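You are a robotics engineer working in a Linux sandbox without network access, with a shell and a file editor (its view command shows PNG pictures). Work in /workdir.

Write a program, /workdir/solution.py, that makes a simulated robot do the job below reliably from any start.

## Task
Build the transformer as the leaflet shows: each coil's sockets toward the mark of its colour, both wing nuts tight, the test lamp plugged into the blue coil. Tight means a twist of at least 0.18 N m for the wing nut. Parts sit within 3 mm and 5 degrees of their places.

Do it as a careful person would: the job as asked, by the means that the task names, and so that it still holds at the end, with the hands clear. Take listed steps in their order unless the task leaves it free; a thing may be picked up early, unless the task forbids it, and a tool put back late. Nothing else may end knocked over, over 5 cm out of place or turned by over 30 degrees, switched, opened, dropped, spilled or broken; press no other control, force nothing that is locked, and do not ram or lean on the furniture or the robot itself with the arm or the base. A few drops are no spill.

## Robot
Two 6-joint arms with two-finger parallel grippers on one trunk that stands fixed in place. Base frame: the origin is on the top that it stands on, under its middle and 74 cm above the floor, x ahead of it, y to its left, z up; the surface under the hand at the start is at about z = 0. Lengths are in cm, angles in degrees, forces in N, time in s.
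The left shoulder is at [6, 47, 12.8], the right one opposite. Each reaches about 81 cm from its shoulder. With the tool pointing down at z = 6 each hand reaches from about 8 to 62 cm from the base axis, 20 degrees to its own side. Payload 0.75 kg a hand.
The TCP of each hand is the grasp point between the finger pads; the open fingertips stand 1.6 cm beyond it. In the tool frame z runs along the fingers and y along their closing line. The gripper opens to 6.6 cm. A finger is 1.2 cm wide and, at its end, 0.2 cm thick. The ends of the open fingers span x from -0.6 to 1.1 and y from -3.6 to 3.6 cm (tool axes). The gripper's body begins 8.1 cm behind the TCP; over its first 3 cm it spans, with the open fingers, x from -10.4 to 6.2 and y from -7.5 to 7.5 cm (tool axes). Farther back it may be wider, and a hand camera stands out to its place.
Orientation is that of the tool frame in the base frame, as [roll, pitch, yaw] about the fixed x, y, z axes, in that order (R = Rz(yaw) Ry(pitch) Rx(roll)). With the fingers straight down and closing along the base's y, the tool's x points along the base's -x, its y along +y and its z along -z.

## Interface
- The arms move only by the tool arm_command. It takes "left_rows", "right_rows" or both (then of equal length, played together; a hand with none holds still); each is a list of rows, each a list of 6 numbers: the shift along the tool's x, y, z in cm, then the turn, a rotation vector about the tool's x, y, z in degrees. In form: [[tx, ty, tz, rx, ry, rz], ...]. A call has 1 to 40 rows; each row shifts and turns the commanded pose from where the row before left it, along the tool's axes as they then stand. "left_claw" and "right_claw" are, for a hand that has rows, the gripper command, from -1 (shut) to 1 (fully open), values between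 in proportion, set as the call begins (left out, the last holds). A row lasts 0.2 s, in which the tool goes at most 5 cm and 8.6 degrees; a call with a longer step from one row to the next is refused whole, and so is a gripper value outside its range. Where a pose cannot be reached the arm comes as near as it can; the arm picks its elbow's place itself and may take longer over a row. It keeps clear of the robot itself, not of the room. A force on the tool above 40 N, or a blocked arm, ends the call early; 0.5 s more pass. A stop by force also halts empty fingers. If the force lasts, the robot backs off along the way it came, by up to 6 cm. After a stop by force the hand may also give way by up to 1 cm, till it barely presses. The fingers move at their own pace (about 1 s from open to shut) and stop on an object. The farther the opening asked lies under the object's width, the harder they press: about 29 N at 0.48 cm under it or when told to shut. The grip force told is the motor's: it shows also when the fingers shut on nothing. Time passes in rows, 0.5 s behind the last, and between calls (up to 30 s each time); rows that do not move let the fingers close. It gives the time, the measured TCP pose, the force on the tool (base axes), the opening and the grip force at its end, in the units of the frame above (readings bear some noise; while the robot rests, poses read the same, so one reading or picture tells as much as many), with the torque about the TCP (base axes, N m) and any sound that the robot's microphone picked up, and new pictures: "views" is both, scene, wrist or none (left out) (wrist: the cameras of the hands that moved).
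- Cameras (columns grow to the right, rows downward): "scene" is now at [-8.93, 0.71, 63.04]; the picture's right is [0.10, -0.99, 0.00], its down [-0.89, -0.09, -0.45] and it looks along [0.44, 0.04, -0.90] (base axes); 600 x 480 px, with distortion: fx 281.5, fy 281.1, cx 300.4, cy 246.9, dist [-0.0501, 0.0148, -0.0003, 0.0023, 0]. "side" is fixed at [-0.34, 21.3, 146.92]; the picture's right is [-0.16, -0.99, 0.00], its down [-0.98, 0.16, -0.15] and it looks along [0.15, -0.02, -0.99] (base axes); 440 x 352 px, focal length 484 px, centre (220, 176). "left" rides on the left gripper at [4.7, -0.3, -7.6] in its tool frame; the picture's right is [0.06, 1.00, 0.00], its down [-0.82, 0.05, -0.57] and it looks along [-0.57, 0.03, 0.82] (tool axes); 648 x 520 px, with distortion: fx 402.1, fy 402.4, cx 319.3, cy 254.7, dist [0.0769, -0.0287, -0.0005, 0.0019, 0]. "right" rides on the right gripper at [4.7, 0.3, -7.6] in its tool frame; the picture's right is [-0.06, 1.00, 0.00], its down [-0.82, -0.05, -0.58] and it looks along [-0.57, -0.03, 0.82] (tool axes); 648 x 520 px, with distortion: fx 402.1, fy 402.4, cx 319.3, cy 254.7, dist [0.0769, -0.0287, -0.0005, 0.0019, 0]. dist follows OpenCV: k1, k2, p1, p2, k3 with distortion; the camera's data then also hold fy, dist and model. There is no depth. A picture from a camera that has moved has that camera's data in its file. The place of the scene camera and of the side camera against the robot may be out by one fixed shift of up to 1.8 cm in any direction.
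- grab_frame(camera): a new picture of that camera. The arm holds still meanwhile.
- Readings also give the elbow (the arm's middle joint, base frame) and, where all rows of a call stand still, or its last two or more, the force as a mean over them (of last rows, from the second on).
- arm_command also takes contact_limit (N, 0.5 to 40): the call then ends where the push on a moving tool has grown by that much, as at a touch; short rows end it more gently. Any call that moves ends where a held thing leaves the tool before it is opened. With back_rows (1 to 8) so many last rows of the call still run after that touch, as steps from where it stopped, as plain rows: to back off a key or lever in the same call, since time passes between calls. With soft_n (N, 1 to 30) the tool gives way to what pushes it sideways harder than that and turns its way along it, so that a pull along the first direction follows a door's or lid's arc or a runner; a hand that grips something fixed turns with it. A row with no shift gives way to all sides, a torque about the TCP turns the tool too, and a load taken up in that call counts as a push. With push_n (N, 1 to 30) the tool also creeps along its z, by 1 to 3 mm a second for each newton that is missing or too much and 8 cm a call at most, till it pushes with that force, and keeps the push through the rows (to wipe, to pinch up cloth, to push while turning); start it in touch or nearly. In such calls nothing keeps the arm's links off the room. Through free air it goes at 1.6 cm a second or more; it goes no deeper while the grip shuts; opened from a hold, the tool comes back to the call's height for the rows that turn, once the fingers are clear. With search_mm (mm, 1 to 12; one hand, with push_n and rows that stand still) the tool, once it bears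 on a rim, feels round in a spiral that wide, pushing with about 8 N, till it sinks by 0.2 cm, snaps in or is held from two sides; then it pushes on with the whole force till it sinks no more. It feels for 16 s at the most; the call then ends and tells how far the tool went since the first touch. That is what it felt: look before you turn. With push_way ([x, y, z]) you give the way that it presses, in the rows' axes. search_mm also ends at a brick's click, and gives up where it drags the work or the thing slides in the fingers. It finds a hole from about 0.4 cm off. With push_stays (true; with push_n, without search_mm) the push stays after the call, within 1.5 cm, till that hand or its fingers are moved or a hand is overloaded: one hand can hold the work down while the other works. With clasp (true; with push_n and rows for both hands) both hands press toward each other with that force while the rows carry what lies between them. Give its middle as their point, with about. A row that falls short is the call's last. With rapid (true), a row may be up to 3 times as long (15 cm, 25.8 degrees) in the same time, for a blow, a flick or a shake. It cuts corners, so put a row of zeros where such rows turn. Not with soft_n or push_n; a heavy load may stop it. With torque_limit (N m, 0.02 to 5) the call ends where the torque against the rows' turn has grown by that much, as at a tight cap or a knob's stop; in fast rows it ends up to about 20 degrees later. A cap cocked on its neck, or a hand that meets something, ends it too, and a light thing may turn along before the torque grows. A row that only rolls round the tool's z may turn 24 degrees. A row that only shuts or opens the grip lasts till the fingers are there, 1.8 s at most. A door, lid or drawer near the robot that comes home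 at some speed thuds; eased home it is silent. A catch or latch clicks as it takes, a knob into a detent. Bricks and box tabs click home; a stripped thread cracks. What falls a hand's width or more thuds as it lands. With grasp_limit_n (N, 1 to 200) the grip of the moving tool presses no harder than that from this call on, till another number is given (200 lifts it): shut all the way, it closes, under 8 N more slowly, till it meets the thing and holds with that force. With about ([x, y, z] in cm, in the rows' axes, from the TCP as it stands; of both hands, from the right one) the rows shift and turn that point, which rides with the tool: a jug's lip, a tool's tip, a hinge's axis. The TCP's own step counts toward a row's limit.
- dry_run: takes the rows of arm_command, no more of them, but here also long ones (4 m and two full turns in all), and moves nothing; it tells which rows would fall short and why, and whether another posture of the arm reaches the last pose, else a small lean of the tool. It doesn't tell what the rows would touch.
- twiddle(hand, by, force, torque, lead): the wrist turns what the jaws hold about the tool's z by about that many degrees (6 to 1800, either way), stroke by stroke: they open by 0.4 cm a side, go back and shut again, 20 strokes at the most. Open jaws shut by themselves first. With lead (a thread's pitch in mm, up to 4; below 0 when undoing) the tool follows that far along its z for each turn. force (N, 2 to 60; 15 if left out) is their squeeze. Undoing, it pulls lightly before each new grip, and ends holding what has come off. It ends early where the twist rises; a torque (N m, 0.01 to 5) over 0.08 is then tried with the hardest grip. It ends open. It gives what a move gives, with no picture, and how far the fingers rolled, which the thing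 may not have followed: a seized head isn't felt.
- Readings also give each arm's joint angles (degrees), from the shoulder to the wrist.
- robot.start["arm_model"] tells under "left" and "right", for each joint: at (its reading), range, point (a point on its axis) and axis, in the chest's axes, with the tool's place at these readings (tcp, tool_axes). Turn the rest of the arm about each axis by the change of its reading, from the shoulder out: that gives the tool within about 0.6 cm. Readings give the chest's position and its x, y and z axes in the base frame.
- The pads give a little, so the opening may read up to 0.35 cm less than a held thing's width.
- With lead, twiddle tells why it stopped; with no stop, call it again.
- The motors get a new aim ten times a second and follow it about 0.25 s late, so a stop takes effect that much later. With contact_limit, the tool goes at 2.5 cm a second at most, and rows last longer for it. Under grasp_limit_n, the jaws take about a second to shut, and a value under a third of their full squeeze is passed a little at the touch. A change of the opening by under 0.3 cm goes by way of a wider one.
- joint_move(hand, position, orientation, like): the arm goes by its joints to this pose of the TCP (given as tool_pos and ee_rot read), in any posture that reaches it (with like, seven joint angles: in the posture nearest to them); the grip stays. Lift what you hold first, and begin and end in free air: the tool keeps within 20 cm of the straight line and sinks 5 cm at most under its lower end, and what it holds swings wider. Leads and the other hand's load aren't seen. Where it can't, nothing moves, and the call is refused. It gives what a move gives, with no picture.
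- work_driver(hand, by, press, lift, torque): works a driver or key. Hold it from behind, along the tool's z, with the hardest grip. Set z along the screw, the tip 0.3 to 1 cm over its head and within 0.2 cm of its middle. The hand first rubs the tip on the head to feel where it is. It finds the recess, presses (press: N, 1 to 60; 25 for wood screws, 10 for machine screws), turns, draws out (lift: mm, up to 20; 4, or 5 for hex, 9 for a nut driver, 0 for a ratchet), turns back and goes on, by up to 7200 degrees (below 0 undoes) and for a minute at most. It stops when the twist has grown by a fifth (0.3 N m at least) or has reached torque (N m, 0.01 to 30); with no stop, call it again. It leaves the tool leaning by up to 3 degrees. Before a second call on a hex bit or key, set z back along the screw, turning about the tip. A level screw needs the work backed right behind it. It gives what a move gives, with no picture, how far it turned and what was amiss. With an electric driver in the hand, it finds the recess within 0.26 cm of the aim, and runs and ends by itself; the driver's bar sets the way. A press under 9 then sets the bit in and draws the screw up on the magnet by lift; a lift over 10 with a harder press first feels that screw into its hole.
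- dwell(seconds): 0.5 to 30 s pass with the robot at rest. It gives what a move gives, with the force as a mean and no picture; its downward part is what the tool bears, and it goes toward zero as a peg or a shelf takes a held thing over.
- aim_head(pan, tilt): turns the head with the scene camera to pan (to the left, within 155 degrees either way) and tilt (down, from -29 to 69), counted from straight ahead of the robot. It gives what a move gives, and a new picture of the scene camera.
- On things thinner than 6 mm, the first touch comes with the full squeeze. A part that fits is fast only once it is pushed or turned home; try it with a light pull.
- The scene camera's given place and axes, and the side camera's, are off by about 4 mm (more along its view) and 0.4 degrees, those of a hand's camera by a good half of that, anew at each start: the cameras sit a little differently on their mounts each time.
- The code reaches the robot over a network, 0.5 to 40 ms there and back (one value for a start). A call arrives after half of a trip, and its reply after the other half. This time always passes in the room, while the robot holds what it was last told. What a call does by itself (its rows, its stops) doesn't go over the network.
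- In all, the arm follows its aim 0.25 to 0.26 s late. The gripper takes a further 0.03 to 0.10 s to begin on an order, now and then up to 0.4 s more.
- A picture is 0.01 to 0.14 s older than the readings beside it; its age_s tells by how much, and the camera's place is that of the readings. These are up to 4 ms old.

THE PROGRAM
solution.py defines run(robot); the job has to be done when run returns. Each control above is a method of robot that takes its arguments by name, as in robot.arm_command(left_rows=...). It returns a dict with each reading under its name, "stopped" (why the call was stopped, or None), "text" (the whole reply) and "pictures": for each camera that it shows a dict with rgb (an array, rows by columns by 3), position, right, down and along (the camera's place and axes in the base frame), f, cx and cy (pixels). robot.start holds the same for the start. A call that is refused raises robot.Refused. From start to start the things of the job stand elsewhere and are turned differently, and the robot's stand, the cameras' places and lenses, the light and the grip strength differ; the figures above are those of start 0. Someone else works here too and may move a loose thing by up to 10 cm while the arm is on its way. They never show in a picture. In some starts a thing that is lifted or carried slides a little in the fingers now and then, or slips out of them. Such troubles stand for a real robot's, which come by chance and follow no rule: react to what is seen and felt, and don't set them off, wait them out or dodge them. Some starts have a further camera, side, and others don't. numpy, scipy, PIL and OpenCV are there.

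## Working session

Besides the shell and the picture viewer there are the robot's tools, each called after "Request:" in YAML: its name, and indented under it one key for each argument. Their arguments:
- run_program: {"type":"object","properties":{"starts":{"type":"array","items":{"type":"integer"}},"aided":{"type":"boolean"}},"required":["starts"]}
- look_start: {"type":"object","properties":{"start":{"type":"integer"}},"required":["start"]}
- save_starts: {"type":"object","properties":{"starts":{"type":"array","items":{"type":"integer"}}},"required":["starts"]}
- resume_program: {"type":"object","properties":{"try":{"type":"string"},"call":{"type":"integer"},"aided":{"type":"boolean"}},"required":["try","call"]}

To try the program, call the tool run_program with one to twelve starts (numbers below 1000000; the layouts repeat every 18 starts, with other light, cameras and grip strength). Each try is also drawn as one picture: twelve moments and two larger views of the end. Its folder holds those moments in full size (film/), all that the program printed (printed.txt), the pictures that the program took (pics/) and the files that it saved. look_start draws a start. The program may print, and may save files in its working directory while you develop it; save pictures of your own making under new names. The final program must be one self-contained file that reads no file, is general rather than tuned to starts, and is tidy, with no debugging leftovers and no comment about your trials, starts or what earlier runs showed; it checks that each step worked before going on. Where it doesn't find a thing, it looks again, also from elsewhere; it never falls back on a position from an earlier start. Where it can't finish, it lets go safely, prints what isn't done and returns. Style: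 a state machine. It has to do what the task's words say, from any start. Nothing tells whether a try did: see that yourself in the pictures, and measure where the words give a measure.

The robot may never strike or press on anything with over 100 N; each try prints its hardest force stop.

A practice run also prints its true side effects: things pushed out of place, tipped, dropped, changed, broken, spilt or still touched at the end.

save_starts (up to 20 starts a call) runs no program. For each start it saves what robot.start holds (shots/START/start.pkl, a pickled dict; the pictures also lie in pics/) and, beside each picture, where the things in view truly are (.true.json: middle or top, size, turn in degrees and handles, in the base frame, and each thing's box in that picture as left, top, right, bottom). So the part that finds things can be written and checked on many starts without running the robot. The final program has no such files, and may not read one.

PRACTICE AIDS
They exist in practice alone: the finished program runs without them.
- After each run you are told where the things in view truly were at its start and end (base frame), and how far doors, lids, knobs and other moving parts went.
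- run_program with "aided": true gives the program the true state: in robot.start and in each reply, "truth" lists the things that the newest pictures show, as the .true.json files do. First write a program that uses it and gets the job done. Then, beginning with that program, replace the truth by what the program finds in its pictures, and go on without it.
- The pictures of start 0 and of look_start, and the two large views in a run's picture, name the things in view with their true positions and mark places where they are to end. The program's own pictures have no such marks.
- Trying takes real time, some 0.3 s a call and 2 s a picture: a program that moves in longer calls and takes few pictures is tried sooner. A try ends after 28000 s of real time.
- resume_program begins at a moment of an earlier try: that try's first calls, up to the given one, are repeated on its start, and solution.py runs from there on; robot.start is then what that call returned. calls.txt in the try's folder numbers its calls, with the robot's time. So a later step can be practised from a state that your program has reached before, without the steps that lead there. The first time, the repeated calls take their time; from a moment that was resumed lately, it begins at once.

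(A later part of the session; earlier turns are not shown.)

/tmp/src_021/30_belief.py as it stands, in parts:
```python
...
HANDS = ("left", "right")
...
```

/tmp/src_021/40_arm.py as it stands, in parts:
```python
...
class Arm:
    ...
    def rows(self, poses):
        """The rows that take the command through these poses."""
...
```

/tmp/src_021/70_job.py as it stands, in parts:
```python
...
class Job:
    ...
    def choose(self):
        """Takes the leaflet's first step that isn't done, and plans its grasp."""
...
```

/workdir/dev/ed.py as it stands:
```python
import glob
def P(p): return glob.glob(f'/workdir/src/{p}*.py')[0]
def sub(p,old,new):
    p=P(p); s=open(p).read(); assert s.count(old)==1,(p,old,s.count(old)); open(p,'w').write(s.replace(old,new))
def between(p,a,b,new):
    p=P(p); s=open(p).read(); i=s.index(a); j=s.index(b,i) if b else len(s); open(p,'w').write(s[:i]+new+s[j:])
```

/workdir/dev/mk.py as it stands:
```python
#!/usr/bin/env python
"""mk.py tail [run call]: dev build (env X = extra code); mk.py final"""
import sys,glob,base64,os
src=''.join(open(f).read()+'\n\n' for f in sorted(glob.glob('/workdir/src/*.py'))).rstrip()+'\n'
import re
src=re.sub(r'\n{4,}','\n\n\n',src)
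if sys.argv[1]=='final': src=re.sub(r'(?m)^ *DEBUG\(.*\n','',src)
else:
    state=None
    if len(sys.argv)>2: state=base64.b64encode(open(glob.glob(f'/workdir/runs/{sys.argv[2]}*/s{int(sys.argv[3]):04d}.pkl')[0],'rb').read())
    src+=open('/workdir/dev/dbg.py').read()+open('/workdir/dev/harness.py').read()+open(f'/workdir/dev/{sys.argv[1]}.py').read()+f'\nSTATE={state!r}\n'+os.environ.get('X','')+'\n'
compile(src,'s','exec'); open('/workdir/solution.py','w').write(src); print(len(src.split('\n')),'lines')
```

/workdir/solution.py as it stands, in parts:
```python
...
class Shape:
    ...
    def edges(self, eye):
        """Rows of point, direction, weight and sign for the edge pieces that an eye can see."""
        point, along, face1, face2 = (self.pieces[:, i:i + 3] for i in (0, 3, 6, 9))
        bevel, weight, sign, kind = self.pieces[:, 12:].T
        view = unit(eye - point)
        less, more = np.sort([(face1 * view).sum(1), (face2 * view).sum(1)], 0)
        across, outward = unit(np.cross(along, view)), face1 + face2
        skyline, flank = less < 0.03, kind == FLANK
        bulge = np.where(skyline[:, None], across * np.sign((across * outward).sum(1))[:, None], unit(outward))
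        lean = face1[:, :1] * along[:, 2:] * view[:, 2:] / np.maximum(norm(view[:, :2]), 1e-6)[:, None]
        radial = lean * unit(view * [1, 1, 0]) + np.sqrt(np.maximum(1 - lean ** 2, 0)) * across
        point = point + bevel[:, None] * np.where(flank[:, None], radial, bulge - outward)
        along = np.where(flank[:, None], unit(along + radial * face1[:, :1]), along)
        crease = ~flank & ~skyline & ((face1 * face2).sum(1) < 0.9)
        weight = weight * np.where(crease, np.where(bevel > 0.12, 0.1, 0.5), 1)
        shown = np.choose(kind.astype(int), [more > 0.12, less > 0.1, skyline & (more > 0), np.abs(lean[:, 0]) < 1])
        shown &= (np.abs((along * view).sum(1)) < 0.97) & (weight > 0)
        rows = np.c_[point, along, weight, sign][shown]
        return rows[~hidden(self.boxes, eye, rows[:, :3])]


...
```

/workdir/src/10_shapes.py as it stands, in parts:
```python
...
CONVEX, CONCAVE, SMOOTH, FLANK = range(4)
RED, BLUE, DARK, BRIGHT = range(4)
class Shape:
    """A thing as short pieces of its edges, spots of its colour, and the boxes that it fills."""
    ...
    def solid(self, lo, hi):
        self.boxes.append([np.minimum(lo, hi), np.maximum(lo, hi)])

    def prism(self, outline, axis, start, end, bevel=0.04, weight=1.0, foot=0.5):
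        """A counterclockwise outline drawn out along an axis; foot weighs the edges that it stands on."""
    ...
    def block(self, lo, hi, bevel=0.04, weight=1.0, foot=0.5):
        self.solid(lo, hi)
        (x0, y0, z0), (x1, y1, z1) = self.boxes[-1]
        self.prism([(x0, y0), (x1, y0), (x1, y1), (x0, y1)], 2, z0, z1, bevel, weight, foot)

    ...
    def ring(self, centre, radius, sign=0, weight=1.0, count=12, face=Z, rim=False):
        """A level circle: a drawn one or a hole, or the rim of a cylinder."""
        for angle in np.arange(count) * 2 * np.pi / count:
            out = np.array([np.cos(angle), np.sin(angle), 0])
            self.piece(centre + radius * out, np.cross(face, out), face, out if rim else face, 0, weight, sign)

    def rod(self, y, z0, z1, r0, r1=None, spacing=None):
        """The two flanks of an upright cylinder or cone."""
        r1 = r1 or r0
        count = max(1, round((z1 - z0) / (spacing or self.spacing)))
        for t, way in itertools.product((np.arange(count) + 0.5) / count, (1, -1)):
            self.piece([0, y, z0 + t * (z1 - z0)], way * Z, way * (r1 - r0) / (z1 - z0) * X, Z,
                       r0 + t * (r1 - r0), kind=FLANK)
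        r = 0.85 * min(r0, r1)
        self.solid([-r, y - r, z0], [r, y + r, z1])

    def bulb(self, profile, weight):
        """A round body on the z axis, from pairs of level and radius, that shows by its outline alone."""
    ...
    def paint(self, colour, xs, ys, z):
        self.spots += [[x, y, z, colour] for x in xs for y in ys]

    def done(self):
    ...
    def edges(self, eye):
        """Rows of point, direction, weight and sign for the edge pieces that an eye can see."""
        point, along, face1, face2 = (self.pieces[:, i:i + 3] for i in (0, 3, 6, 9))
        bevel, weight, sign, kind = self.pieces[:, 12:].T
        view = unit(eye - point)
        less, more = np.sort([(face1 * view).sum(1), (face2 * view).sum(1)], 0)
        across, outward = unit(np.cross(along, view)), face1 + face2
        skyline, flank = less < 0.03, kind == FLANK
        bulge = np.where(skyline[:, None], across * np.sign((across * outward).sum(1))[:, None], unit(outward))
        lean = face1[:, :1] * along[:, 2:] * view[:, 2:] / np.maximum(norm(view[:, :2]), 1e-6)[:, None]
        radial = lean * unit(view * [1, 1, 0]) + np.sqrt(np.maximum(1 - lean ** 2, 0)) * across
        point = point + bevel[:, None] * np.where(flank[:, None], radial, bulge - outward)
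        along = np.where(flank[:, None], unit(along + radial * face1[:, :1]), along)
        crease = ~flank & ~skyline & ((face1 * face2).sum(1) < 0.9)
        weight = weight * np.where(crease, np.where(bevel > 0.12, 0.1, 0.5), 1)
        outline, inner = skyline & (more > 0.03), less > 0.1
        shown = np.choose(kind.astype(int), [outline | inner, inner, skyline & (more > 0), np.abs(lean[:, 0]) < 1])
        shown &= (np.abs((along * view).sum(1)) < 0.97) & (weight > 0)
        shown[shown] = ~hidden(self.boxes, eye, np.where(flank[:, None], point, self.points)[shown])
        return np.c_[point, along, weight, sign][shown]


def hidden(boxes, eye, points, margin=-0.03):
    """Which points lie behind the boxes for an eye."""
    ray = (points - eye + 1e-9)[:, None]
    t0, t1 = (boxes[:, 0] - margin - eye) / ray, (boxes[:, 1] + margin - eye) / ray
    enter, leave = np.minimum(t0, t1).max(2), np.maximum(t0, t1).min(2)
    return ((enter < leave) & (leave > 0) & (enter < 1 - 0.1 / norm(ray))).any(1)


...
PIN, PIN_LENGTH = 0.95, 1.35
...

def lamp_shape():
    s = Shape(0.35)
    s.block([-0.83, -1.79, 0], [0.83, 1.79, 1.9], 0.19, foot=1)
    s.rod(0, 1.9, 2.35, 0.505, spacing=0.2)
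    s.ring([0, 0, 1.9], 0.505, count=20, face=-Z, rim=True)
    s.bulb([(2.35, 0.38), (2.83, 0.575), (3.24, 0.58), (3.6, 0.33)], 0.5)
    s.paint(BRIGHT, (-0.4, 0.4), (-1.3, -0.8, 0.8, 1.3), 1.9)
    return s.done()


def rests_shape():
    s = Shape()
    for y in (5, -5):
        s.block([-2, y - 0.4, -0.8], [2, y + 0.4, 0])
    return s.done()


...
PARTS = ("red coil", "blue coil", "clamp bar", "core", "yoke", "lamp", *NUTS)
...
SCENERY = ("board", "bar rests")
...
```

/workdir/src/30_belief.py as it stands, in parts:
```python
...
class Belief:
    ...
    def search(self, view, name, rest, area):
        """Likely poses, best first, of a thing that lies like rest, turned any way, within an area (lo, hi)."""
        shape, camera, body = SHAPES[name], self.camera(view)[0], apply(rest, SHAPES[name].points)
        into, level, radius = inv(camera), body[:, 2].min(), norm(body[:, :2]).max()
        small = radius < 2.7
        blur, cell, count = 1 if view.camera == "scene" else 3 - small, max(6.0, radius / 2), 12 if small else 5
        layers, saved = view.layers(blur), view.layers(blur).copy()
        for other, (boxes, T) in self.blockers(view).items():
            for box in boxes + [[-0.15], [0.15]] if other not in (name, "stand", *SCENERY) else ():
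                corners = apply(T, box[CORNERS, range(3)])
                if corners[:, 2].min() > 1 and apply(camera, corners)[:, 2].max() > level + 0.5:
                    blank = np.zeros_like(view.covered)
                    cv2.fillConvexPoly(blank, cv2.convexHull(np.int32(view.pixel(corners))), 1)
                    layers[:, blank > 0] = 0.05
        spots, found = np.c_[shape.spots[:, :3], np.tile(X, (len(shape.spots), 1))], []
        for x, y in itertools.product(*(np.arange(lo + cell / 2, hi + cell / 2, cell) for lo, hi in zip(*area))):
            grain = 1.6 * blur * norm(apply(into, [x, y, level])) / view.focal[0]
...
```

```bash
cd /workdir; cat > /tmp/e1.py <<'E'
from ed import *
between('10','def lamp_shape','def rests_shape','''def lamp_shape():
    s = Shape(0.35)
    s.block([-0.86, -1.8, 0], [0.86, 1.8, 1.81], 0.19, foot=1)
    s.rod(0, 1.81, 2.34, 0.5, spacing=0.2)
    s.ring([0, 0, 1.81], 0.5, count=20, face=-Z, rim=True)
    s.bulb([(2.34, 0.4), (2.77, 0.575), (3.18, 0.583), (3.6, 0.3)], 0.5)
    for k in (1, -1):
        s.rod(k * PIN, 0.2 - PIN_LENGTH, 0, 0.16, weight=0.4)
    s.paint(BRIGHT, (-0.4, 0.4), (-1.3, -0.8, 0.8, 1.3), 1.8)
    return s.done()


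''')
sub('10','def rod(self, y, z0, z1, r0, r1=None, spacing=None):','def rod(self, y, z0, z1, r0, r1=None, spacing=None, weight=1.0):')
sub('10','r0 + t * (r1 - r0), kind=FLANK)','r0 + t * (r1 - r0), weight, kind=FLANK)')
sub('30','if other not in (name, "stand", *SCENERY) else ():','if other != name and other in PARTS + HANDS else ():')
E
PYTHONPATH=dev python /tmp/e1.py; export OPENBLAS_NUM_THREADS=1
(python dev/bench.py arm > /tmp/b_arm1.txt 2>&1 &) ; python dev/bench.py held > /tmp/b_held1.txt 2>&1; sleep 75; tail -n 2 /tmp/b_arm1.txt; tail -n 5 /tmp/b_held1.txt
```

```text
{'core': {'ok': 12, 'WRONG': 2}, 'red coil': {'ok': 12, 'WRONG': 2}, 'blue coil': {'WRONG': 7, 'ok': 5}, 'yoke': {'ok': 14}, 'clamp bar': {'WRONG': 1, 'ok': 13}, 'first nut': {'ok': 14}, 'second nut': {'ok': 12}, 'lamp': {'ok': 12}}
Counter({'ok': 94, 'WRONG': 12}) 152s
6 264 first nut inj [ 0.5 -0.  -0.9  0.  -4.8 -0. ] err [ 0.08  0.01 -0.16 -0.4  -0.57 -0.19] [ 0.58 61.9 ] ref [ 0.59 62.  ] doubt [0.04 0.04 0.08]
6 382 second nut inj [ 0.3 -0.   0.1  0.  14.8 -0. ] err [ 0.09  0.   -0.14 -0.16  0.04  0.16] [ 0.66 61.2 ] ref [ 0.65 61.  ] doubt [0.03 0.03 0.06]
8 239 first nut inj [-0.  -0.  -0.4 -0.  21.8 -0. ] err [ 0.09 -0.   -0.14  0.26  1.31 -0.12] [ 0.63 61.9 ] ref [ 0.65 62.  ] doubt [0.04 0.02 0.07]
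{'core': {'ok': 14}, 'red coil': {'ok': 14}, 'blue coil': {'ok': 12}, 'yoke': {'ok': 14}, 'clamp bar': {'WRONG': 1, 'ok': 13}, 'first nut': {'ok': 11, 'WRONG': 3}, 'second nut': {'ok': 10, 'WRONG': 2}, 'lamp': {'ok': 12}}
Counter({'ok': 100, 'WRONG': 6}) 88s
```

```bash
cd /workdir; cut -c1-190 /tmp/b_arm0.txt; echo; cut -c1-190 /tmp/b_arm1.txt; echo;  cut -c1-190 /tmp/b_held0.txt; echo; cut -c1-190 /tmp/b_held1.txt
```

```text
1 20 core inj [ 0.2  0.4  0.2 -1.6  1.1  0.5] err [ 0.09  0.15 -0.12 -0.97  0.49 -0.24] [ 0.75 49.12] ref [ 0.7  53.57] doubt [0.03 0.02 0.04]
1 83 blue coil inj [-1.4 -0.9 -0.1 -0.5  0.3  0.3] err [-0.05 -0.31  0.04  0.26 -0.27  0.14] [ 0.7 26.9] ref [ 0.69 26.9 ] doubt [0.05 0.08 0.07]
2 90 blue coil inj [ 0.9 -0.1 -0.3  0.2 -0.2  1. ] err [ 0.56 -0.08 -0.19 -0.17 -0.01 -0.59] [ 0.49 11.4 ] ref [ 0.62 11.4 ] doubt [0.21 0.22 0.16]
2 90 blue coil inj [ 0.   0.  -0.4  0.6 -1.2  0.8] err [-0.09  0.05  0.31  0.7  -0.75  0.03] [ 0.67 13.4 ] ref [ 0.62 11.4 ] doubt [0.08 0.09 0.13]
4 69 red coil inj [ 0.3 -0.5  0.9  2.4 -1.3  0.4] err [-0.09 -0.38  0.6   1.24 -0.15  0.28] [ 0.57 74.  ] ref [ 0.71 67.5 ] doubt [0.03 0.03 0.04]
5 83 blue coil inj [ 0.1  0.1 -0.4  0.8  2.1 -0.4] err [ 0.27  0.11 -0.39  0.76  1.7  -0.36] [ 0.55 36.55] ref [ 0.6  39.45] doubt [0.03 0.06 0.06]
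8 22 core inj [ 0.   0.5 -0.5  0.9 -0.1  1.4] err [ 0.03 -0.08 -0.42  1.2  -0.29  0.42] [ 0.71 51.62] ref [ 0.75 54.67] doubt [0.02 0.02 0.05]
8 96 blue coil inj [-0.3  0.  -0.1  2.1  0.2 -2.3] err [-0.27  0.04 -0.08  2.11  0.23 -2.29] [ 0.59 10.45] ref [ 0.55 10.7 ] doubt [0.11 0.11 0.11]
8 96 blue coil inj [ 0.2  0.9  0.3  1.1  0.  -2.4] err [ 0.57  0.37 -0.13 -0.73  0.55 -0.36] [ 0.7 11.5] ref [ 0.55 10.7 ] doubt [0.07 0.64 0.11]
{'core': {'WRONG': 2, 'ok': 12}, 'red coil': {'ok': 13, 'WRONG': 1}, 'blue coil': {'WRONG': 5, 'ok': 6, 'miss': 1}, 'yoke': {'ok': 14}, 'clamp bar': {'ok': 14}, 'first nut': {'ok': 14}, 'sec
Counter({'ok': 97, 'WRONG': 8, 'miss': 1}) 151s

1 83 blue coil inj [-1.4 -0.9 -0.1 -0.5  0.3  0.3] err [-0.06 -0.36  0.11  0.4  -0.35  0.42] [ 0.6 32.9] ref [ 0.67 27.93] doubt [0.04 0.07 0.07]
1 83 blue coil inj [ 1.1 -0.6 -0.2  2.5  0.8  0.8] err [ 0.02 -0.26 -0.04 -0.09  0.17 -0.36] [ 0.67 29.22] ref [ 0.67 27.93] doubt [0.04 0.07 0.05]
1 156 clamp bar inj [ 0.3  0.4  0.2 -1.   0.9 -0.6] err [ 0.08  0.01  0.23 -0.52  0.14 -0.05] [  0.83 144.5 ] ref [  0.84 145.  ] doubt [0.04 0.09 0.05]
2 90 blue coil inj [ 0.9 -0.1 -0.3  0.2 -0.2  1. ] err [ 0.08  0.08  0.27  0.48 -0.06 -0.33] [ 0.67 14.4 ] ref [ 0.6 12.4] doubt [0.06 0.07 0.09]
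4 37 core inj [-0.4  0.  -0.8  0.2 -0.6  1.5] err [-0.02 -0.02 -0.36  0.85 -0.7   0.13] [ 0.71 53.32] ref [ 0.73 50.82] doubt [0.02 0.02 0.05]
4 69 red coil inj [ 0.3 -0.5  0.9  2.4 -1.3  0.4] err [ 0.11 -0.4   0.62  1.32 -0.22 -0.73] [ 0.62 72.  ] ref [ 0.66 69.5 ] doubt [0.03 0.03 0.04]
5 83 blue coil inj [ 0.1  0.1 -0.4  0.8  2.1 -0.4] err [ 0.28  0.09 -0.49  0.75  1.93 -0.37] [ 0.56 38.5 ] ref [ 0.6  42.31] doubt [0.03 0.06 0.05]
6 130 blue coil inj [-0.3  0.3  0.1  1.8 -0.   1.2] err [-0.11  0.    0.22  0.47 -0.66  0.67] [ 0.65 31.2 ] ref [ 0.65 29.22] doubt [0.04 0.06 0.07]
7 86 blue coil inj [ 0.1  0.3  0.1  0.3  0.7 -0.8] err [ 0.21  0.33  0.06  0.54  0.71 -0.1 ] [ 0.6 32.6] ref [ 0.65 33.6 ] doubt [0.04 0.1  0.05]
8 22 core inj [ 0.   0.5 -0.5  0.9 -0.1  1.4] err [ 0.03 -0.07 -0.34  1.05 -0.23  0.38] [ 0.68 53.67] ref [ 0.72 59.17] doubt [0.02 0.02 0.04]
8 57 red coil inj [-0.4 -0.7  0.5  1.6  1.   0.3] err [ 0.03 -0.24  0.06  0.12  0.08 -0.21] [ 0.71 90.92] ref [ 0.7 83.5] doubt [0.03 0.03 0.04]
8 96 blue coil inj [ 0.2  0.9  0.3  1.1  0.  -2.4] err [ 0.19  0.94  0.34  1.03  0.07 -2.36] [ 0.6  11.32] ref [ 0.53 11.7 ] doubt [0.05 0.11 0.06]
{'core': {'ok': 12, 'WRONG': 2}, 'red coil': {'ok': 12, 'WRONG': 2}, 'blue coil': {'WRONG': 7, 'ok': 5}, 'yoke': {'ok': 14}, 'clamp bar': {'WRONG': 1, 'ok': 13}, 'first nut': {'ok': 14}, 'se
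Counter({'ok': 94, 'WRONG': 12}) 152s

1 156 clamp bar inj [ 0.2  0.   0.1 -0.   2.9 -0. ] err [ 0.13 -0.01  0.11 -0.24 -1.34 -0.2 ] [ 0.93 58.  ] ref [ 0.95 56.  ] doubt [0.03 0.09 0.05]
6 264 first nut inj [ 0.5 -0.  -0.9  0.  -4.8 -0. ] err [-0.01  0.   -0.03  0.09 -2.69 -0.08] [ 0.62 48.5 ] ref [ 0.61 48.6 ] doubt [0.05 0.04 0.09]
{'core': {'ok': 14}, 'red coil': {'ok': 14}, 'blue coil': {'ok': 12}, 'yoke': {'ok': 14}, 'clamp bar': {'WRONG': 1, 'ok': 13}, 'first nut': {'ok': 13, 'WRONG': 1}, 'second nut': {'ok': 12}, 
Counter({'ok': 104, 'WRONG': 2}) 87s

1 156 clamp bar inj [ 0.2  0.   0.1 -0.   2.9 -0. ] err [ 0.13 -0.01  0.11 -0.24 -1.34 -0.2 ] [ 0.93 58.  ] ref [ 0.95 56.  ] doubt [0.03 0.09 0.05]
2 226 first nut inj [ 0.3 -0.  -0.3 -0.  -3.9  0. ] err [ 0.08 -0.   -0.17  0.15 -1.14  0.25] [ 0.66 59.4 ] ref [ 0.69 61.9 ] doubt [0.04 0.02 0.06]
2 333 second nut inj [-0.5  0.  -0.9 -0.   3.6 -0. ] err [ 0.07 -0.01 -0.13  0.43 -0.17  0.3 ] [ 0.68 61.9 ] ref [ 0.69 62.  ] doubt [0.03 0.03 0.07]
6 264 first nut inj [ 0.5 -0.  -0.9  0.  -4.8 -0. ] err [ 0.08  0.01 -0.16 -0.4  -0.57 -0.19] [ 0.58 61.9 ] ref [ 0.59 62.  ] doubt [0.04 0.04 0.08]
6 382 second nut inj [ 0.3 -0.   0.1  0.  14.8 -0. ] err [ 0.09  0.   -0.14 -0.16  0.04  0.16] [ 0.66 61.2 ] ref [ 0.65 61.  ] doubt [0.03 0.03 0.06]
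8 239 first nut inj [-0.  -0.  -0.4 -0.  21.8 -0. ] err [ 0.09 -0.   -0.14  0.26  1.31 -0.12] [ 0.63 61.9 ] ref [ 0.65 62.  ] doubt [0.04 0.02 0.07]
{'core': {'ok': 14}, 'red coil': {'ok': 14}, 'blue coil': {'ok': 12}, 'yoke': {'ok': 14}, 'clamp bar': {'WRONG': 1, 'ok': 13}, 'first nut': {'ok': 11, 'WRONG': 3}, 'second nut': {'ok': 10, '
Counter({'ok': 100, 'WRONG': 6}) 88s
```

```bash
cd /workdir; cat > /tmp/e1.py <<'E'
from ed import *
sub('10','''        outline, inner = skyline & (more > 0.03), less > 0.1
        shown = np.choose(kind.astype(int), [outline | inner, inner, skyline & (more > 0), np.abs(lean[:, 0]) < 1])
''','''        shown = np.choose(kind.astype(int), [more > 0.12, less > 0.1, skyline & (more > 0), np.abs(lean[:, 0]) < 1])
''')
sub('10','''        shown[shown] = ~hidden(self.boxes, eye, np.where(flank[:, None], point, self.points)[shown])
        return np.c_[point, along, weight, sign][shown]''','''        rows = np.c_[point, along, weight, sign][shown]
        return rows[~hidden(self.boxes, eye, rows[:, :3])]''')
sub('10','''    s.block([-0.86, -1.8, 0], [0.86, 1.8, 1.81], 0.19, foot=1)
''','''    s.prism([(-0.86, -1.8), (0.86, -1.8), (0.86, 1.8), (-0.86, 1.8)], 2, 0, 1.81, 0.19, foot=1)
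    s.solid([-0.82, -1.76, 0.04], [0.82, 1.76, 1.77])
''')
E
PYTHONPATH=dev python /tmp/e1.py; export OPENBLAS_NUM_THREADS=1; python dev/bench.py held | tail -n 4 | cut -c1-250
X="VICTIMS={'lamp':1,'first nut':.5,'second nut':.5,'yoke':.6,'clamp bar':.5,'core':.3,'red coil':.3,'blue coil':.3}" python dev/mk.py job
```

```text
1 156 clamp bar inj [ 0.2  0.   0.1 -0.   2.9 -0. ] err [ 0.13 -0.01  0.11 -0.24 -1.34 -0.2 ] [ 0.93 58.  ] ref [ 0.95 56.  ] doubt [0.03 0.09 0.05]
6 264 first nut inj [ 0.5 -0.  -0.9  0.  -4.8 -0. ] err [-0.01  0.   -0.03  0.09 -2.69 -0.08] [ 0.62 48.5 ] ref [ 0.61 48.6 ] doubt [0.05 0.04 0.09]
{'core': {'ok': 14}, 'red coil': {'ok': 14}, 'blue coil': {'ok': 12}, 'yoke': {'ok': 14}, 'clamp bar': {'WRONG': 1, 'ok': 13}, 'first nut': {'ok': 13, 'WRONG': 1}, 'second nut': {'ok': 12}, 'lamp': {'ok': 12}}
Counter({'ok': 104, 'WRONG': 2}) 88s
1962 lines
```

Request:
run_program:
  starts: [0,1,2,4,5,6]
  aided: true

```text
start 0: the program ran to its end; ended at 2526 s after 448 calls; force stops 0; side effects: none; picture: runs/022_start0/film.png
truly, at the start (base frame, cm): iron core middle [30.6, 24.5, 4.6], turned -90.0 degrees; red coil middle [19.5, 27.8, 3.1], turned -82.0 degrees; blue coil middle [19.8, 19.1, 3.1], turned -96.0 degrees; iron yoke middle [33.4, -22.5, 2.0], turned -4.0 degrees; clamp bar middle [24.8, -17.5, 2.2], turned -90.0 degrees; wing nut middle [15.9, -11.0, 2.0], turned -160.0 degrees; wing nut middle [18.3, -16.2, 2.0], turned -160.0 degrees; test lamp middle [17.1, -22.5, 3.8], turned -90.0 degrees; core stand middle [20.4, 3.0, 7.2], turned -90.0 degrees; grey work board middle [25.6, 3.0, 1.3], turned -90.0 degrees; transformer leaflet middle [54.9, 41.2, 13.3], turned -89.0 degrees; red patch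 lead middle [32.0, 43.0, 0.2]; red banana plug middle [17.0, 41.0, 0.6], turned 94.0 degrees; yellow patch lead middle [32.0, 49.4, 0.2]; red banana plug middle [17.0, 45.0, 0.6], turned 117.0 degrees; yellow banana plug middle [17.0, 47.4, 0.6], turned -95.0 degrees
truly, at the end (base frame, cm): iron core middle [21.6, 2.9, 6.4], turned 90.0 degrees; red coil middle [20.3, 6.6, 6.9], turned -90.0 degrees; blue coil middle [20.3, 6.7, 11.1], turned -94.0 degrees; iron yoke middle [33.4, -22.5, 2.0], turned -4.0 degrees; clamp bar middle [24.8, -17.5, 2.2], turned -90.0 degrees; wing nut middle [15.9, -11.0, 2.0], turned -160.0 degrees; wing nut middle [18.3, -16.2, 2.0], turned -160.0 degrees; test lamp middle [17.1, -22.5, 3.8], turned -90.0 degrees; red banana plug middle [17.0, 41.0, 0.6], turned 94.0 degrees; knurled nut middle [16.9, -39.5, 1.7], turned 180.0 degrees; red banana plug middle [17.0, 45.0, 0.6], turned 117.0 degrees; yellow banana plug middle [17.0, 47.4, 0.6], turned -95.0 degrees; red patch lead middle [32.0, 43.0, 0.2]; yellow banana plug middle [17.0, 51.4, 0.6], turned 91.0 degrees; yellow patch lead middle [32.0, 49.4, 0.2]; class computer middle [29.1, -49.0, 3.7], turned 0.0 degrees
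Trouble at the red coil: the red coil isn't where it was.
Trouble at the blue coil: injected drop.
Trouble at the blue coil: the blue coil isn't to be seen.
Trouble at the blue coil: the blue coil isn't to be seen.
Trouble at the blue coil: the blue coil isn't to be seen.
Trouble at the blue coil: the blue coil isn't to be seen.
Trouble at the blue coil: the blue coil isn't to be seen.
Trouble at the blue coil: the blue coil isn't to be seen.
Trouble at the blue coil: the blue coil isn't to be seen.
Trouble at the blue coil: the blue coil isn't to be seen.
Trouble at the blue coil: the blue coil isn't to be seen.
Trouble at the blue coil: the blue coil isn't to be seen.
Not done: blue coil, yoke, clamp bar, first nut, second nut, lamp

start 1: the program ran to its end; ended at 849 s after 311 calls; force stops 0; side effects: none; picture: runs/022_start1/film.png
truly, at the start (base frame, cm): iron core middle [35.6, 24.5, 4.6], turned -90.0 degrees; red coil middle [24.5, 27.8, 3.1], turned -82.0 degrees; blue coil middle [24.8, 19.1, 3.1], turned -96.0 degrees; iron yoke middle [38.4, -22.5, 2.0], turned -4.0 degrees; clamp bar middle [29.8, -17.5, 2.2], turned -90.0 degrees; wing nut middle [20.9, -11.0, 2.0], turned -160.0 degrees; wing nut middle [23.3, -16.2, 2.0], turned -160.0 degrees; test lamp middle [22.1, -22.5, 3.8], turned -90.0 degrees; core stand middle [25.4, 3.0, 7.2], turned -90.0 degrees; grey work board middle [30.6, 3.0, 1.3], turned -90.0 degrees; red banana plug middle [22.0, 41.0, 0.6], turned 94.0 degrees; red patch lead middle [37.0, 43.0, 0.2]; red banana plug middle [22.0, 45.0, 0.6], turned 117.0 degrees; knurled nut middle [21.9, -39.5, 1.7], turned 180.0 degrees; transformer leaflet middle [60.1, 39.9, 13.3], turned -90.0 degrees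; yellow banana plug middle [22.0, 47.4, 0.6], turned -95.0 degrees
truly, at the end (base frame, cm): iron core middle [26.6, 2.9, 6.4], turned 90.0 degrees; red coil middle [25.3, 6.6, 6.9], turned -90.0 degrees; blue coil middle [25.2, -0.8, 6.9], turned -88.0 degrees; iron yoke middle [30.9, -6.5, 3.8], turned 54.0 degrees; clamp bar middle [29.8, -17.5, 2.2], turned -90.0 degrees; wing nut middle [20.9, -11.0, 2.0], turned -160.0 degrees; wing nut middle [23.3, -16.2, 2.0], turned -160.0 degrees; test lamp middle [22.1, -22.5, 3.8], turned -90.0 degrees; red banana plug middle [22.0, 41.0, 0.6], turned 94.0 degrees; knurled nut middle [21.9, -39.5, 1.7], turned 180.0 degrees; red banana plug middle [22.0, 45.0, 0.6], turned 117.0 degrees; yellow banana plug middle [22.0, 47.4, 0.6], turned -95.0 degrees; red patch lead middle [37.0, 43.0, 0.2]; yellow banana plug middle [22.0, 51.4, 0.6], turned 91.0 degrees; yellow patch lead middle [37.0, 49.4, 0.2]; class computer middle [34.1, -49.0, 3.7], turned 0.0 degrees
Trouble at the core: injected drop.
Trouble at the red coil: injected drop.
Trouble at the yoke: injected drop.
Trouble at the yoke: the yoke seems to lie where no grasp takes it to its place.
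Trouble at the yoke: the yoke seems to lie where no grasp takes it to its place.
Trouble at the yoke: the yoke seems to lie where no grasp takes it to its place.
Trouble at the yoke: the yoke seems to lie where no grasp takes it to its place.
Trouble at the yoke: the yoke seems to lie where no grasp takes it to its place.
Trouble at the yoke: the yoke seems to lie where no grasp takes it to its place.
Trouble at the yoke: the yoke seems to lie where no grasp takes it to its place.
Trouble at the yoke: the yoke seems to lie where no grasp takes it to its place.
Trouble at the yoke: the yoke isn't to be seen.
Trouble at the yoke: the yoke isn't to be seen.
Not done: yoke, clamp bar, first nut, second nut, lamp

start 2: the program ran to its end; ended at 911 s after 564 calls; force stops 0; side effects: none; picture: runs/022_start2/film.png
truly, at the start (base frame, cm): iron core middle [35.6, 19.5, 4.6], turned -90.0 degrees; red coil middle [24.5, 22.8, 3.1], turned -82.0 degrees; blue coil middle [24.8, 14.1, 3.1], turned -96.0 degrees; iron yoke middle [38.4, -27.5, 2.0], turned -4.0 degrees; clamp bar middle [29.8, -22.5, 2.2], turned -90.0 degrees; wing nut middle [20.9, -16.0, 2.0], turned -160.0 degrees; wing nut middle [23.3, -21.2, 2.0], turned -160.0 degrees; test lamp middle [22.1, -27.5, 3.8], turned -90.0 degrees; core stand middle [25.3, -2.0, 7.2], turned -90.0 degrees; grey work board middle [30.6, -2.0, 1.3], turned -90.0 degrees; red patch lead middle [37.0, 38.0, 0.2]; red banana plug middle [22.0, 36.0, 0.6], turned 94.0 degrees; knurled nut middle [21.9, -44.5, 1.7], turned 180.0 degrees; red banana plug middle [22.0, 40.0, 0.6], turned 117.0 degrees; transformer leaflet middle [60.6, 36.5, 13.3], turned -90.0 degrees; yellow banana plug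 middle [22.0, 42.4, 0.6], turned -95.0 degrees
truly, at the end (base frame, cm): iron core middle [26.6, -4.0, 6.4], turned 78.0 degrees; red coil middle [26.1, -0.2, 6.9], turned -102.0 degrees; blue coil middle [24.6, -7.4, 6.9], turned -100.0 degrees; iron yoke middle [26.6, -3.9, 10.4], turned 78.0 degrees; clamp bar middle [26.5, -4.0, 11.8], turned 78.0 degrees; wing nut middle [28.1, 3.7, 13.2], turned -177.0 degrees; wing nut middle [25.0, -11.6, 13.2], turned -150.0 degrees; test lamp middle [21.8, -6.9, 7.7], turned 79.0 degrees; red banana plug middle [22.0, 36.0, 0.6], turned 94.0 degrees; knurled nut middle [21.9, -44.5, 1.7], turned 180.0 degrees; red patch lead middle [37.0, 38.0, 0.2]; red banana plug middle [22.0, 40.0, 0.6], turned 117.0 degrees; yellow banana plug middle [22.0, 42.4, 0.6], turned -95.0 degrees; yellow patch lead middle [37.0, 44.4, 0.2]; yellow banana plug middle [22.0, 46.4, 0.6], turned 91.0 degrees; core stand middle [25.3, -3.7, 7.2], turned -102.0 degrees
Trouble at the core: injected drop.
Trouble at the second nut: injected drop.
Trouble at the second nut: the second nut wasn't caught by the fingers.
Trouble at the lamp: injected drop.
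solution.py:1756: UserWarning: Gimbal lock detected. Setting third angle to zero since it is not possible to uniquely determine all angles.
  DEBUG("grasp", self.grasp.hand, self.grasp.tool, self.grasp.seat.base, self.grasp.seat.place)
The transformer is built.

start 4: the program ran to its end; ended at 2022 s after 791 calls; force stops 0; side effects: none; picture: runs/022_start4/film.png
truly, at the start (base frame, cm): iron core middle [35.6, 19.5, 4.6], turned -90.0 degrees; red coil middle [24.5, 22.8, 3.1], turned -82.0 degrees; blue coil middle [24.8, 14.1, 3.1], turned -96.0 degrees; iron yoke middle [38.4, -27.5, 2.0], turned -4.0 degrees; clamp bar middle [29.8, -22.5, 2.2], turned -90.0 degrees; wing nut middle [20.9, -16.0, 2.0], turned -160.0 degrees; wing nut middle [23.3, -21.2, 2.0], turned -160.0 degrees; test lamp middle [22.1, -27.5, 3.8], turned -90.0 degrees; core stand middle [25.3, -2.0, 7.2], turned -90.0 degrees; grey work board middle [30.6, -2.0, 1.3], turned -90.0 degrees; red banana plug middle [22.0, 36.0, 0.6], turned 94.0 degrees; red patch lead middle [37.0, 38.0, 0.2]; red banana plug middle [22.0, 40.0, 0.6], turned 117.0 degrees; knurled nut middle [21.9, -44.5, 1.7], turned 180.0 degrees; yellow banana plug middle [22.0, 42.4, 0.6], turned -95.0 degrees; yellow patch lead middle [37.0, 44.4, 0.2]
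truly, at the end (base frame, cm): iron core middle [26.6, -2.1, 6.4], turned 90.0 degrees; red coil middle [25.3, 1.5, 6.9], turned -89.0 degrees; blue coil middle [25.3, -5.9, 6.9], turned -86.0 degrees; iron yoke middle [26.6, -2.1, 10.4], turned 91.0 degrees; clamp bar middle [26.5, -2.2, 11.8], turned 90.0 degrees; wing nut middle [26.6, 5.7, 13.2], turned 18.0 degrees; wing nut middle [26.6, -9.9, 13.2], turned -167.0 degrees; test lamp middle [3.4, -4.9, 1.8], turned 14.0 degrees; red banana plug middle [22.0, 36.0, 0.6], turned 94.0 degrees; core stand middle [25.4, -2.1, 7.2], turned -90.0 degrees; red banana plug middle [22.0, 40.0, 0.6], turned 117.0 degrees; grey work board middle [30.6, -2.1, 1.3], turned -90.0 degrees; yellow banana plug middle [22.0, 42.4, 0.6], turned -95.0 degrees; red patch lead middle [37.0, 38.0, 0.2]; yellow banana plug middle [22.0, 46.4, 0.6], turned 91.0 degrees; yellow patch lead middle [37.0, 44.4, 0.2]
Trouble at the core: injected drop.
Trouble at the yoke: injected drop.
Trouble at the first nut: injected drop.
Trouble at the second nut: injected drop.
Trouble at the lamp: injected drop.
Trouble at the lamp: the lamp isn't where it was.
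Trouble at the lamp: the lamp wasn't caught by the fingers.
Trouble at the lamp: the lamp isn't where it was.
solution.py:1756: UserWarning: Gimbal lock detected. Setting third angle to zero since it is not possible to uniquely determine all angles.
  DEBUG("grasp", self.grasp.hand, self.grasp.tool, self.grasp.seat.base, self.grasp.seat.place)
Trouble at the lamp: the lamp isn't where it was.
Trouble at the lamp: the lamp seems to lie where no grasp takes it to its place.
Trouble at the lamp: the lamp isn't where it was.
Trouble at the lamp: the lamp seems to lie where no grasp takes it to its place.
Trouble at the lamp: the lamp wasn't caught by the fingers.
Trouble at the lamp: the lamp isn't where it was.
Trouble at the lamp: the lamp wasn't caught by the fingers.
Not done: lamp

start 5: the program ran to its end; ended at 1225 s after 419 calls; force stops 0; side effects: none; picture: runs/022_start5/film.png
truly, at the start (base frame, cm): iron core middle [35.6, 19.5, 4.6], turned -90.0 degrees; red coil middle [24.5, 22.8, 3.1], turned -82.0 degrees; blue coil middle [24.8, 14.1, 3.1], turned -96.0 degrees; iron yoke middle [38.4, -27.5, 2.0], turned -4.0 degrees; clamp bar middle [29.8, -22.5, 2.2], turned -90.0 degrees; wing nut middle [20.9, -16.0, 2.0], turned -160.0 degrees; wing nut middle [23.3, -21.2, 2.0], turned -160.0 degrees; test lamp middle [22.1, -27.5, 3.8], turned -90.0 degrees; core stand middle [25.3, -2.0, 7.2], turned -90.0 degrees; grey work board middle [30.6, -2.0, 1.3], turned -90.0 degrees; red banana plug middle [22.0, 36.0, 0.6], turned 94.0 degrees; red patch lead middle [37.0, 38.0, 0.2]; knurled nut middle [21.9, -44.5, 1.7], turned 180.0 degrees; red banana plug middle [22.0, 40.0, 0.6], turned 117.0 degrees; transformer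 leaflet middle [60.6, 36.5, 13.3], turned -90.0 degrees; yellow banana plug middle [22.0, 42.4, 0.6], turned -95.0 degrees
truly, at the end (base frame, cm): iron core middle [26.7, -2.1, 6.4], turned 90.0 degrees; red coil middle [25.4, 1.5, 6.9], turned -90.0 degrees; blue coil middle [25.4, -5.9, 6.9], turned -90.0 degrees; iron yoke middle [33.4, -4.6, 2.0], turned -95.0 degrees; clamp bar middle [29.8, -22.6, 2.2], turned -90.0 degrees; wing nut middle [20.9, -16.0, 2.0], turned -160.0 degrees; wing nut middle [23.3, -21.2, 2.0], turned -160.0 degrees; test lamp middle [22.1, -27.5, 3.8], turned -90.0 degrees; red banana plug middle [22.0, 36.0, 0.6], turned 94.0 degrees; knurled nut middle [21.9, -44.5, 1.7], turned 180.0 degrees; red banana plug middle [22.0, 40.0, 0.6], turned 117.0 degrees; yellow banana plug middle [22.0, 42.4, 0.6], turned -95.0 degrees; red patch lead middle [37.0, 38.0, 0.2]; yellow banana plug middle [22.0, 46.4, 0.6], turned 91.0 degrees; yellow patch lead middle [37.0, 44.4, 0.2]; class computer middle [34.1, -54.0, 3.7], turned 0.0 degrees
Trouble at the red coil: injected drop.
Trouble at the yoke: injected drop.
Trouble at the yoke: the yoke seems to lie where no grasp takes it to its place.
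Trouble at the yoke: the yoke seems to lie where no grasp takes it to its place.
Trouble at the yoke: the yoke seems to lie where no grasp takes it to its place.
Trouble at the yoke: the yoke seems to lie where no grasp takes it to its place.
Trouble at the yoke: the yoke seems to lie where no grasp takes it to its place.
Trouble at the yoke: the yoke isn't to be seen.
Trouble at the yoke: the yoke isn't to be seen.
Trouble at the yoke: the yoke isn't to be seen.
Trouble at the yoke: the yoke isn't to be seen.
Trouble at the yoke: the yoke isn't to be seen.
Not done: yoke, clamp bar, first nut, second nut, lamp

start 6: the program ran to its end; ended at 2116 s after 669 calls; force stops 1, the hardest at 43 N; side effects: none; picture: runs/022_start6/film.png
truly, at the start (base frame, cm): iron core middle [35.6, 19.5, 4.6], turned -90.0 degrees; red coil middle [24.5, 22.8, 3.1], turned -82.0 degrees; blue coil middle [24.8, 14.1, 3.1], turned -96.0 degrees; iron yoke middle [38.4, -27.5, 2.0], turned -4.0 degrees; clamp bar middle [29.8, -22.5, 2.2], turned -90.0 degrees; wing nut middle [20.9, -16.0, 2.0], turned -160.0 degrees; wing nut middle [23.3, -21.2, 2.0], turned -160.0 degrees; test lamp middle [22.1, -27.5, 3.8], turned -90.0 degrees; core stand middle [25.3, -2.0, 7.2], turned -90.0 degrees; grey work board middle [30.6, -2.0, 1.3], turned -90.0 degrees; red banana plug middle [22.0, 36.0, 0.6], turned 94.0 degrees; red patch lead middle [37.0, 38.0, 0.2]; knurled nut middle [21.9, -44.5, 1.7], turned 180.0 degrees; red banana plug middle [22.0, 40.0, 0.6], turned 117.0 degrees; transformer leaflet middle [60.6, 36.5, 13.3], turned -90.0 degrees; yellow banana plug middle [22.0, 42.4, 0.6], turned -95.0 degrees
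truly, at the end (base frame, cm): iron core middle [26.6, -2.0, 6.4], turned -90.0 degrees; red coil middle [25.2, 1.6, 6.9], turned -89.0 degrees; blue coil middle [25.3, -5.8, 6.9], turned -89.0 degrees; iron yoke middle [26.6, -2.0, 10.4], turned 91.0 degrees; clamp bar middle [26.6, -2.1, 11.8], turned 90.0 degrees; wing nut middle [39.9, 10.8, 1.8], turned 179.0 degrees; wing nut middle [26.6, -9.8, 13.2], turned 101.0 degrees; test lamp middle [22.1, -27.5, 3.8], turned -90.0 degrees; knurled nut middle [21.9, -44.5, 1.7], turned 180.0 degrees; red banana plug middle [22.0, 36.0, 0.6], turned 94.0 degrees; red banana plug middle [22.0, 40.0, 0.6], turned 117.0 degrees; yellow banana plug middle [22.0, 42.4, 0.6], turned -95.0 degrees; red patch lead middle [37.0, 38.0, 0.2]; yellow banana plug middle [22.0, 46.4, 0.6], turned 91.0 degrees; yellow patch lead middle [37.0, 44.4, 0.2]; class computer middle [34.1, -54.0, 3.7], turned 0.0 degrees
Trouble at the red coil: the left arm was stopped: stopped in row 6 (left hand): the force on the tool passed its limit at 43 N (the readings are from after the stop); the commanded pose is now the measured one.
Trouble at the blue coil: injected drop.
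Trouble at the yoke: injected drop.
Trouble at the clamp bar: injected drop.
Trouble at the first nut: injected drop.
Trouble at the second nut: injected drop.
solution.py:1756: UserWarning: Gimbal lock detected. Setting third angle to zero since it is not possible to uniquely determine all angles.
  DEBUG("grasp", self.grasp.hand, self.grasp.tool, self.grasp.seat.base, self.grasp.seat.place)
Trouble at the second nut: the second nut isn't where it was.
Trouble at the second nut: the second nut seems to lie where no grasp takes it to its place.
Trouble at the second nut: the second nut seems to lie where no grasp takes it to its place.
Trouble at the second nut: the second nut seems to lie where no grasp takes it to its place.
Trouble at the second nut: the second nut seems to lie where no grasp takes it to its place.
Trouble at the second nut: the second nut isn't where it was.
Trouble at the second nut: the second nut isn't to be seen.
Trouble at the second nut: the second nut seems to lie where no grasp takes it to its place.
Trouble at the second nut: the second nut isn't where it was.
Trouble at the second nut: the second nut isn't to be seen.
Not done: second nut, lamp
```

```bash
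cd /workdir; grep -n -B22 -A12 "^Trouble at the red coil" runs/022_start6/dev.txt | cut -c1-230 | sed 's/arm_com //'
```

```text
94-     level (0.05 -0.02 0.02 | 0.8 -0.7 0.3)
95-     held {'core': array([ 0.69, 58.6 ])}
96-  #54 look left stand 0.68/60 blue coil 0.84/13 | core (0.86 -3.66 6.24 | -179.6 -10.8 -179.6)
97-     end (-0.02 -0.04 0.11 | 0.5 -0.3 0.2)
98-   TRUE iron core [26.6, -2.1, 6.5] -90.0 1 [2.8, 10.2]
99-   TRUE core stand [25.4, -2.0, 7.2] -90.0 0 [1.0, 13.4]
100-== STATE 54 release core
101-  #55 121s l p[26.36, 0.85, 9.03] F[1.2, -1.2, -0.3] M[-0.04, -0.06, -0.04] w2.67 g0 
102-  #56 123s l p[26.34, 0.93, 15.36] F[1.5, -0.8, -3.9] M[-0.12, -0.1, -0.03] w2.67 g0 
103-  #57 124s l p[26.32, 0.87, 15.53] F[1.4, -3.2, -1.7] M[-0.04, 0.04, -0.04] w6.58 g0 
104-  #58 look left stand 0.64/67 blue coil 0.90/30 core 0.66/103
105-     released (-0.01 -0.05 -0.08 | -0.0 0.2 0.5)
106-== STATE 58 choose core
107-   TRUE iron core [26.6, -2.1, 6.4] -90.0 0 [2.8, 10.0]
108-   TRUE core stand [25.4, -2.0, 7.2] -90.0 0 [1.0, 13.4]
109-== STATE 58 confirm core
110-== STATE 58 choose core
111-     grasp left (0.00 0.00 3.82 | 180.0 0.0 90.0) core (0.00 3.70 2.00 | 0.0 0.0 0.0)
112-== STATE 58 pick red coil
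113-  #59 129s l p[26.15, 22.73, 10.31] F[2.4, -4.8, 0.3] M[0.11, 0.0, -0.03] w6.58 g0 
114-  #60 look left stand 0.71/216 blue coil 0.86/151 core 0.76/32 second nut 0.59/11 red coil 0.86/141
115-  #61 132s l p[26.29, 22.59, 6.63] F[-1.1, 2.5, 4.6] M[-0.14, -0.26, 0.08] w6.55 g0 ['stops so far: 1, the hardest at 43 N', 'stopped in row 6 (left hand): the force on the tool passed its limit at 43 N (the readings a
116:Trouble at the red coil: the left arm was stopped: stopped in row 6 (left hand): the force on the tool passed its limit at 43 N (the readings are from after the stop); the commanded pose is now the measured one.
117-   TRUE red coil [29.9, 20.6, 3.1] -80.0 0 [1.0, 5.2]
118-   TRUE core stand [25.4, -2.0, 7.2] -90.0 0 [1.0, 13.4]
119-== STATE 61 recover red coil
120-== STATE 61 survey red coil
121-  #62 134s l p[28.92, 25.17, 24.17] F[-0.8, 0.6, -3.4] M[-0.16, -0.11, 0.0] w6.58 g0 ['stops so far: 1, the hardest at 43 N']
122-  #63 135s r p[28.29, -28.81, 23.93] F[-2.8, -2.9, -1.7] M[-0.03, 0.18, 0.02] w6.61 g0 ['stops so far: 1, the hardest at 43 N']
123-  #66 look scene stand 0.69/300 lamp holder 0.67/34 red coil 0.14/176 blue coil 0.71/176 clamp bar 0.66/104 core 0.67/95 yoke 0.65/96 lamp 0.81/62 first nut 0.52/76 second nut 0.60/79
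124-  #66 look right stand 0.69/313 lamp holder 0.61/36 red coil 0.11/135 blue coil 0.76/126 clamp bar 0.69/100 core 0.64/85 yoke 0.75/96 lamp 0.70/63 first nut 0.69/69 second nut 0.63/62
125-  #66 look left stand 0.65/314 lamp holder 0.57/30 red coil 0.04/144 blue coil 0.82/146 clamp bar 0.74/104 core 0.54/85 yoke 0.67/96 lamp 0.72/51 first nut 0.56/77 second nut 0.58/77
126-   TRUE red coil [29.9, 20.6, 3.1] -80.0 0 [1.0, 5.2]
127-     support {'stand': 0.79, 'lamp holder': 0.27, 'red coil': -0.97, 'blue coil': 1.15, 'clamp bar': 0.89, 'core': 0.47, 'yoke': 0.87, 'lamp': 0.99, 'first nut': 0.54, 'second nut': 0.56} 
128-     cand red coil left 0.81 (31.15 20.47 1.02 | -0.0 -0.0 10.0) False
```

```bash
cd /workdir; grep -n "TRUE core stand\|^Trouble\|DROP\|== STATE" runs/022_start2/dev.txt | awk '/TRUE core stand/{k=$5$6$7$8; if(k!=p)print; p=k; next} /Trouble|DROP/{print}' | cut -c1-200
```

```text
35:   TRUE core stand [25.3, -2.0, 7.2] -90.0 0 [1.0, 13.4]
38:DROP core (34.47 19.65 3.39 | 1.1 1.6 7.2) 2 27
41:Trouble at the core: injected drop.
112:   TRUE core stand [25.4, -2.0, 7.2] -90.0 0 [1.0, 13.4]
566:DROP second nut (23.34 -20.94 3.53 | 0.7 0.8 110.2) 0 12
569:Trouble at the second nut: injected drop.
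635:Trouble at the second nut: the second nut wasn't caught by the fingers.
638:   TRUE core stand [25.3, -3.7, 7.2] -102.0 0 [1.0, 13.4]
792:DROP lamp (22.40 -24.99 7.59 | 0.4 1.3 0.1) 2 13
795:Trouble at the lamp: injected drop.
```

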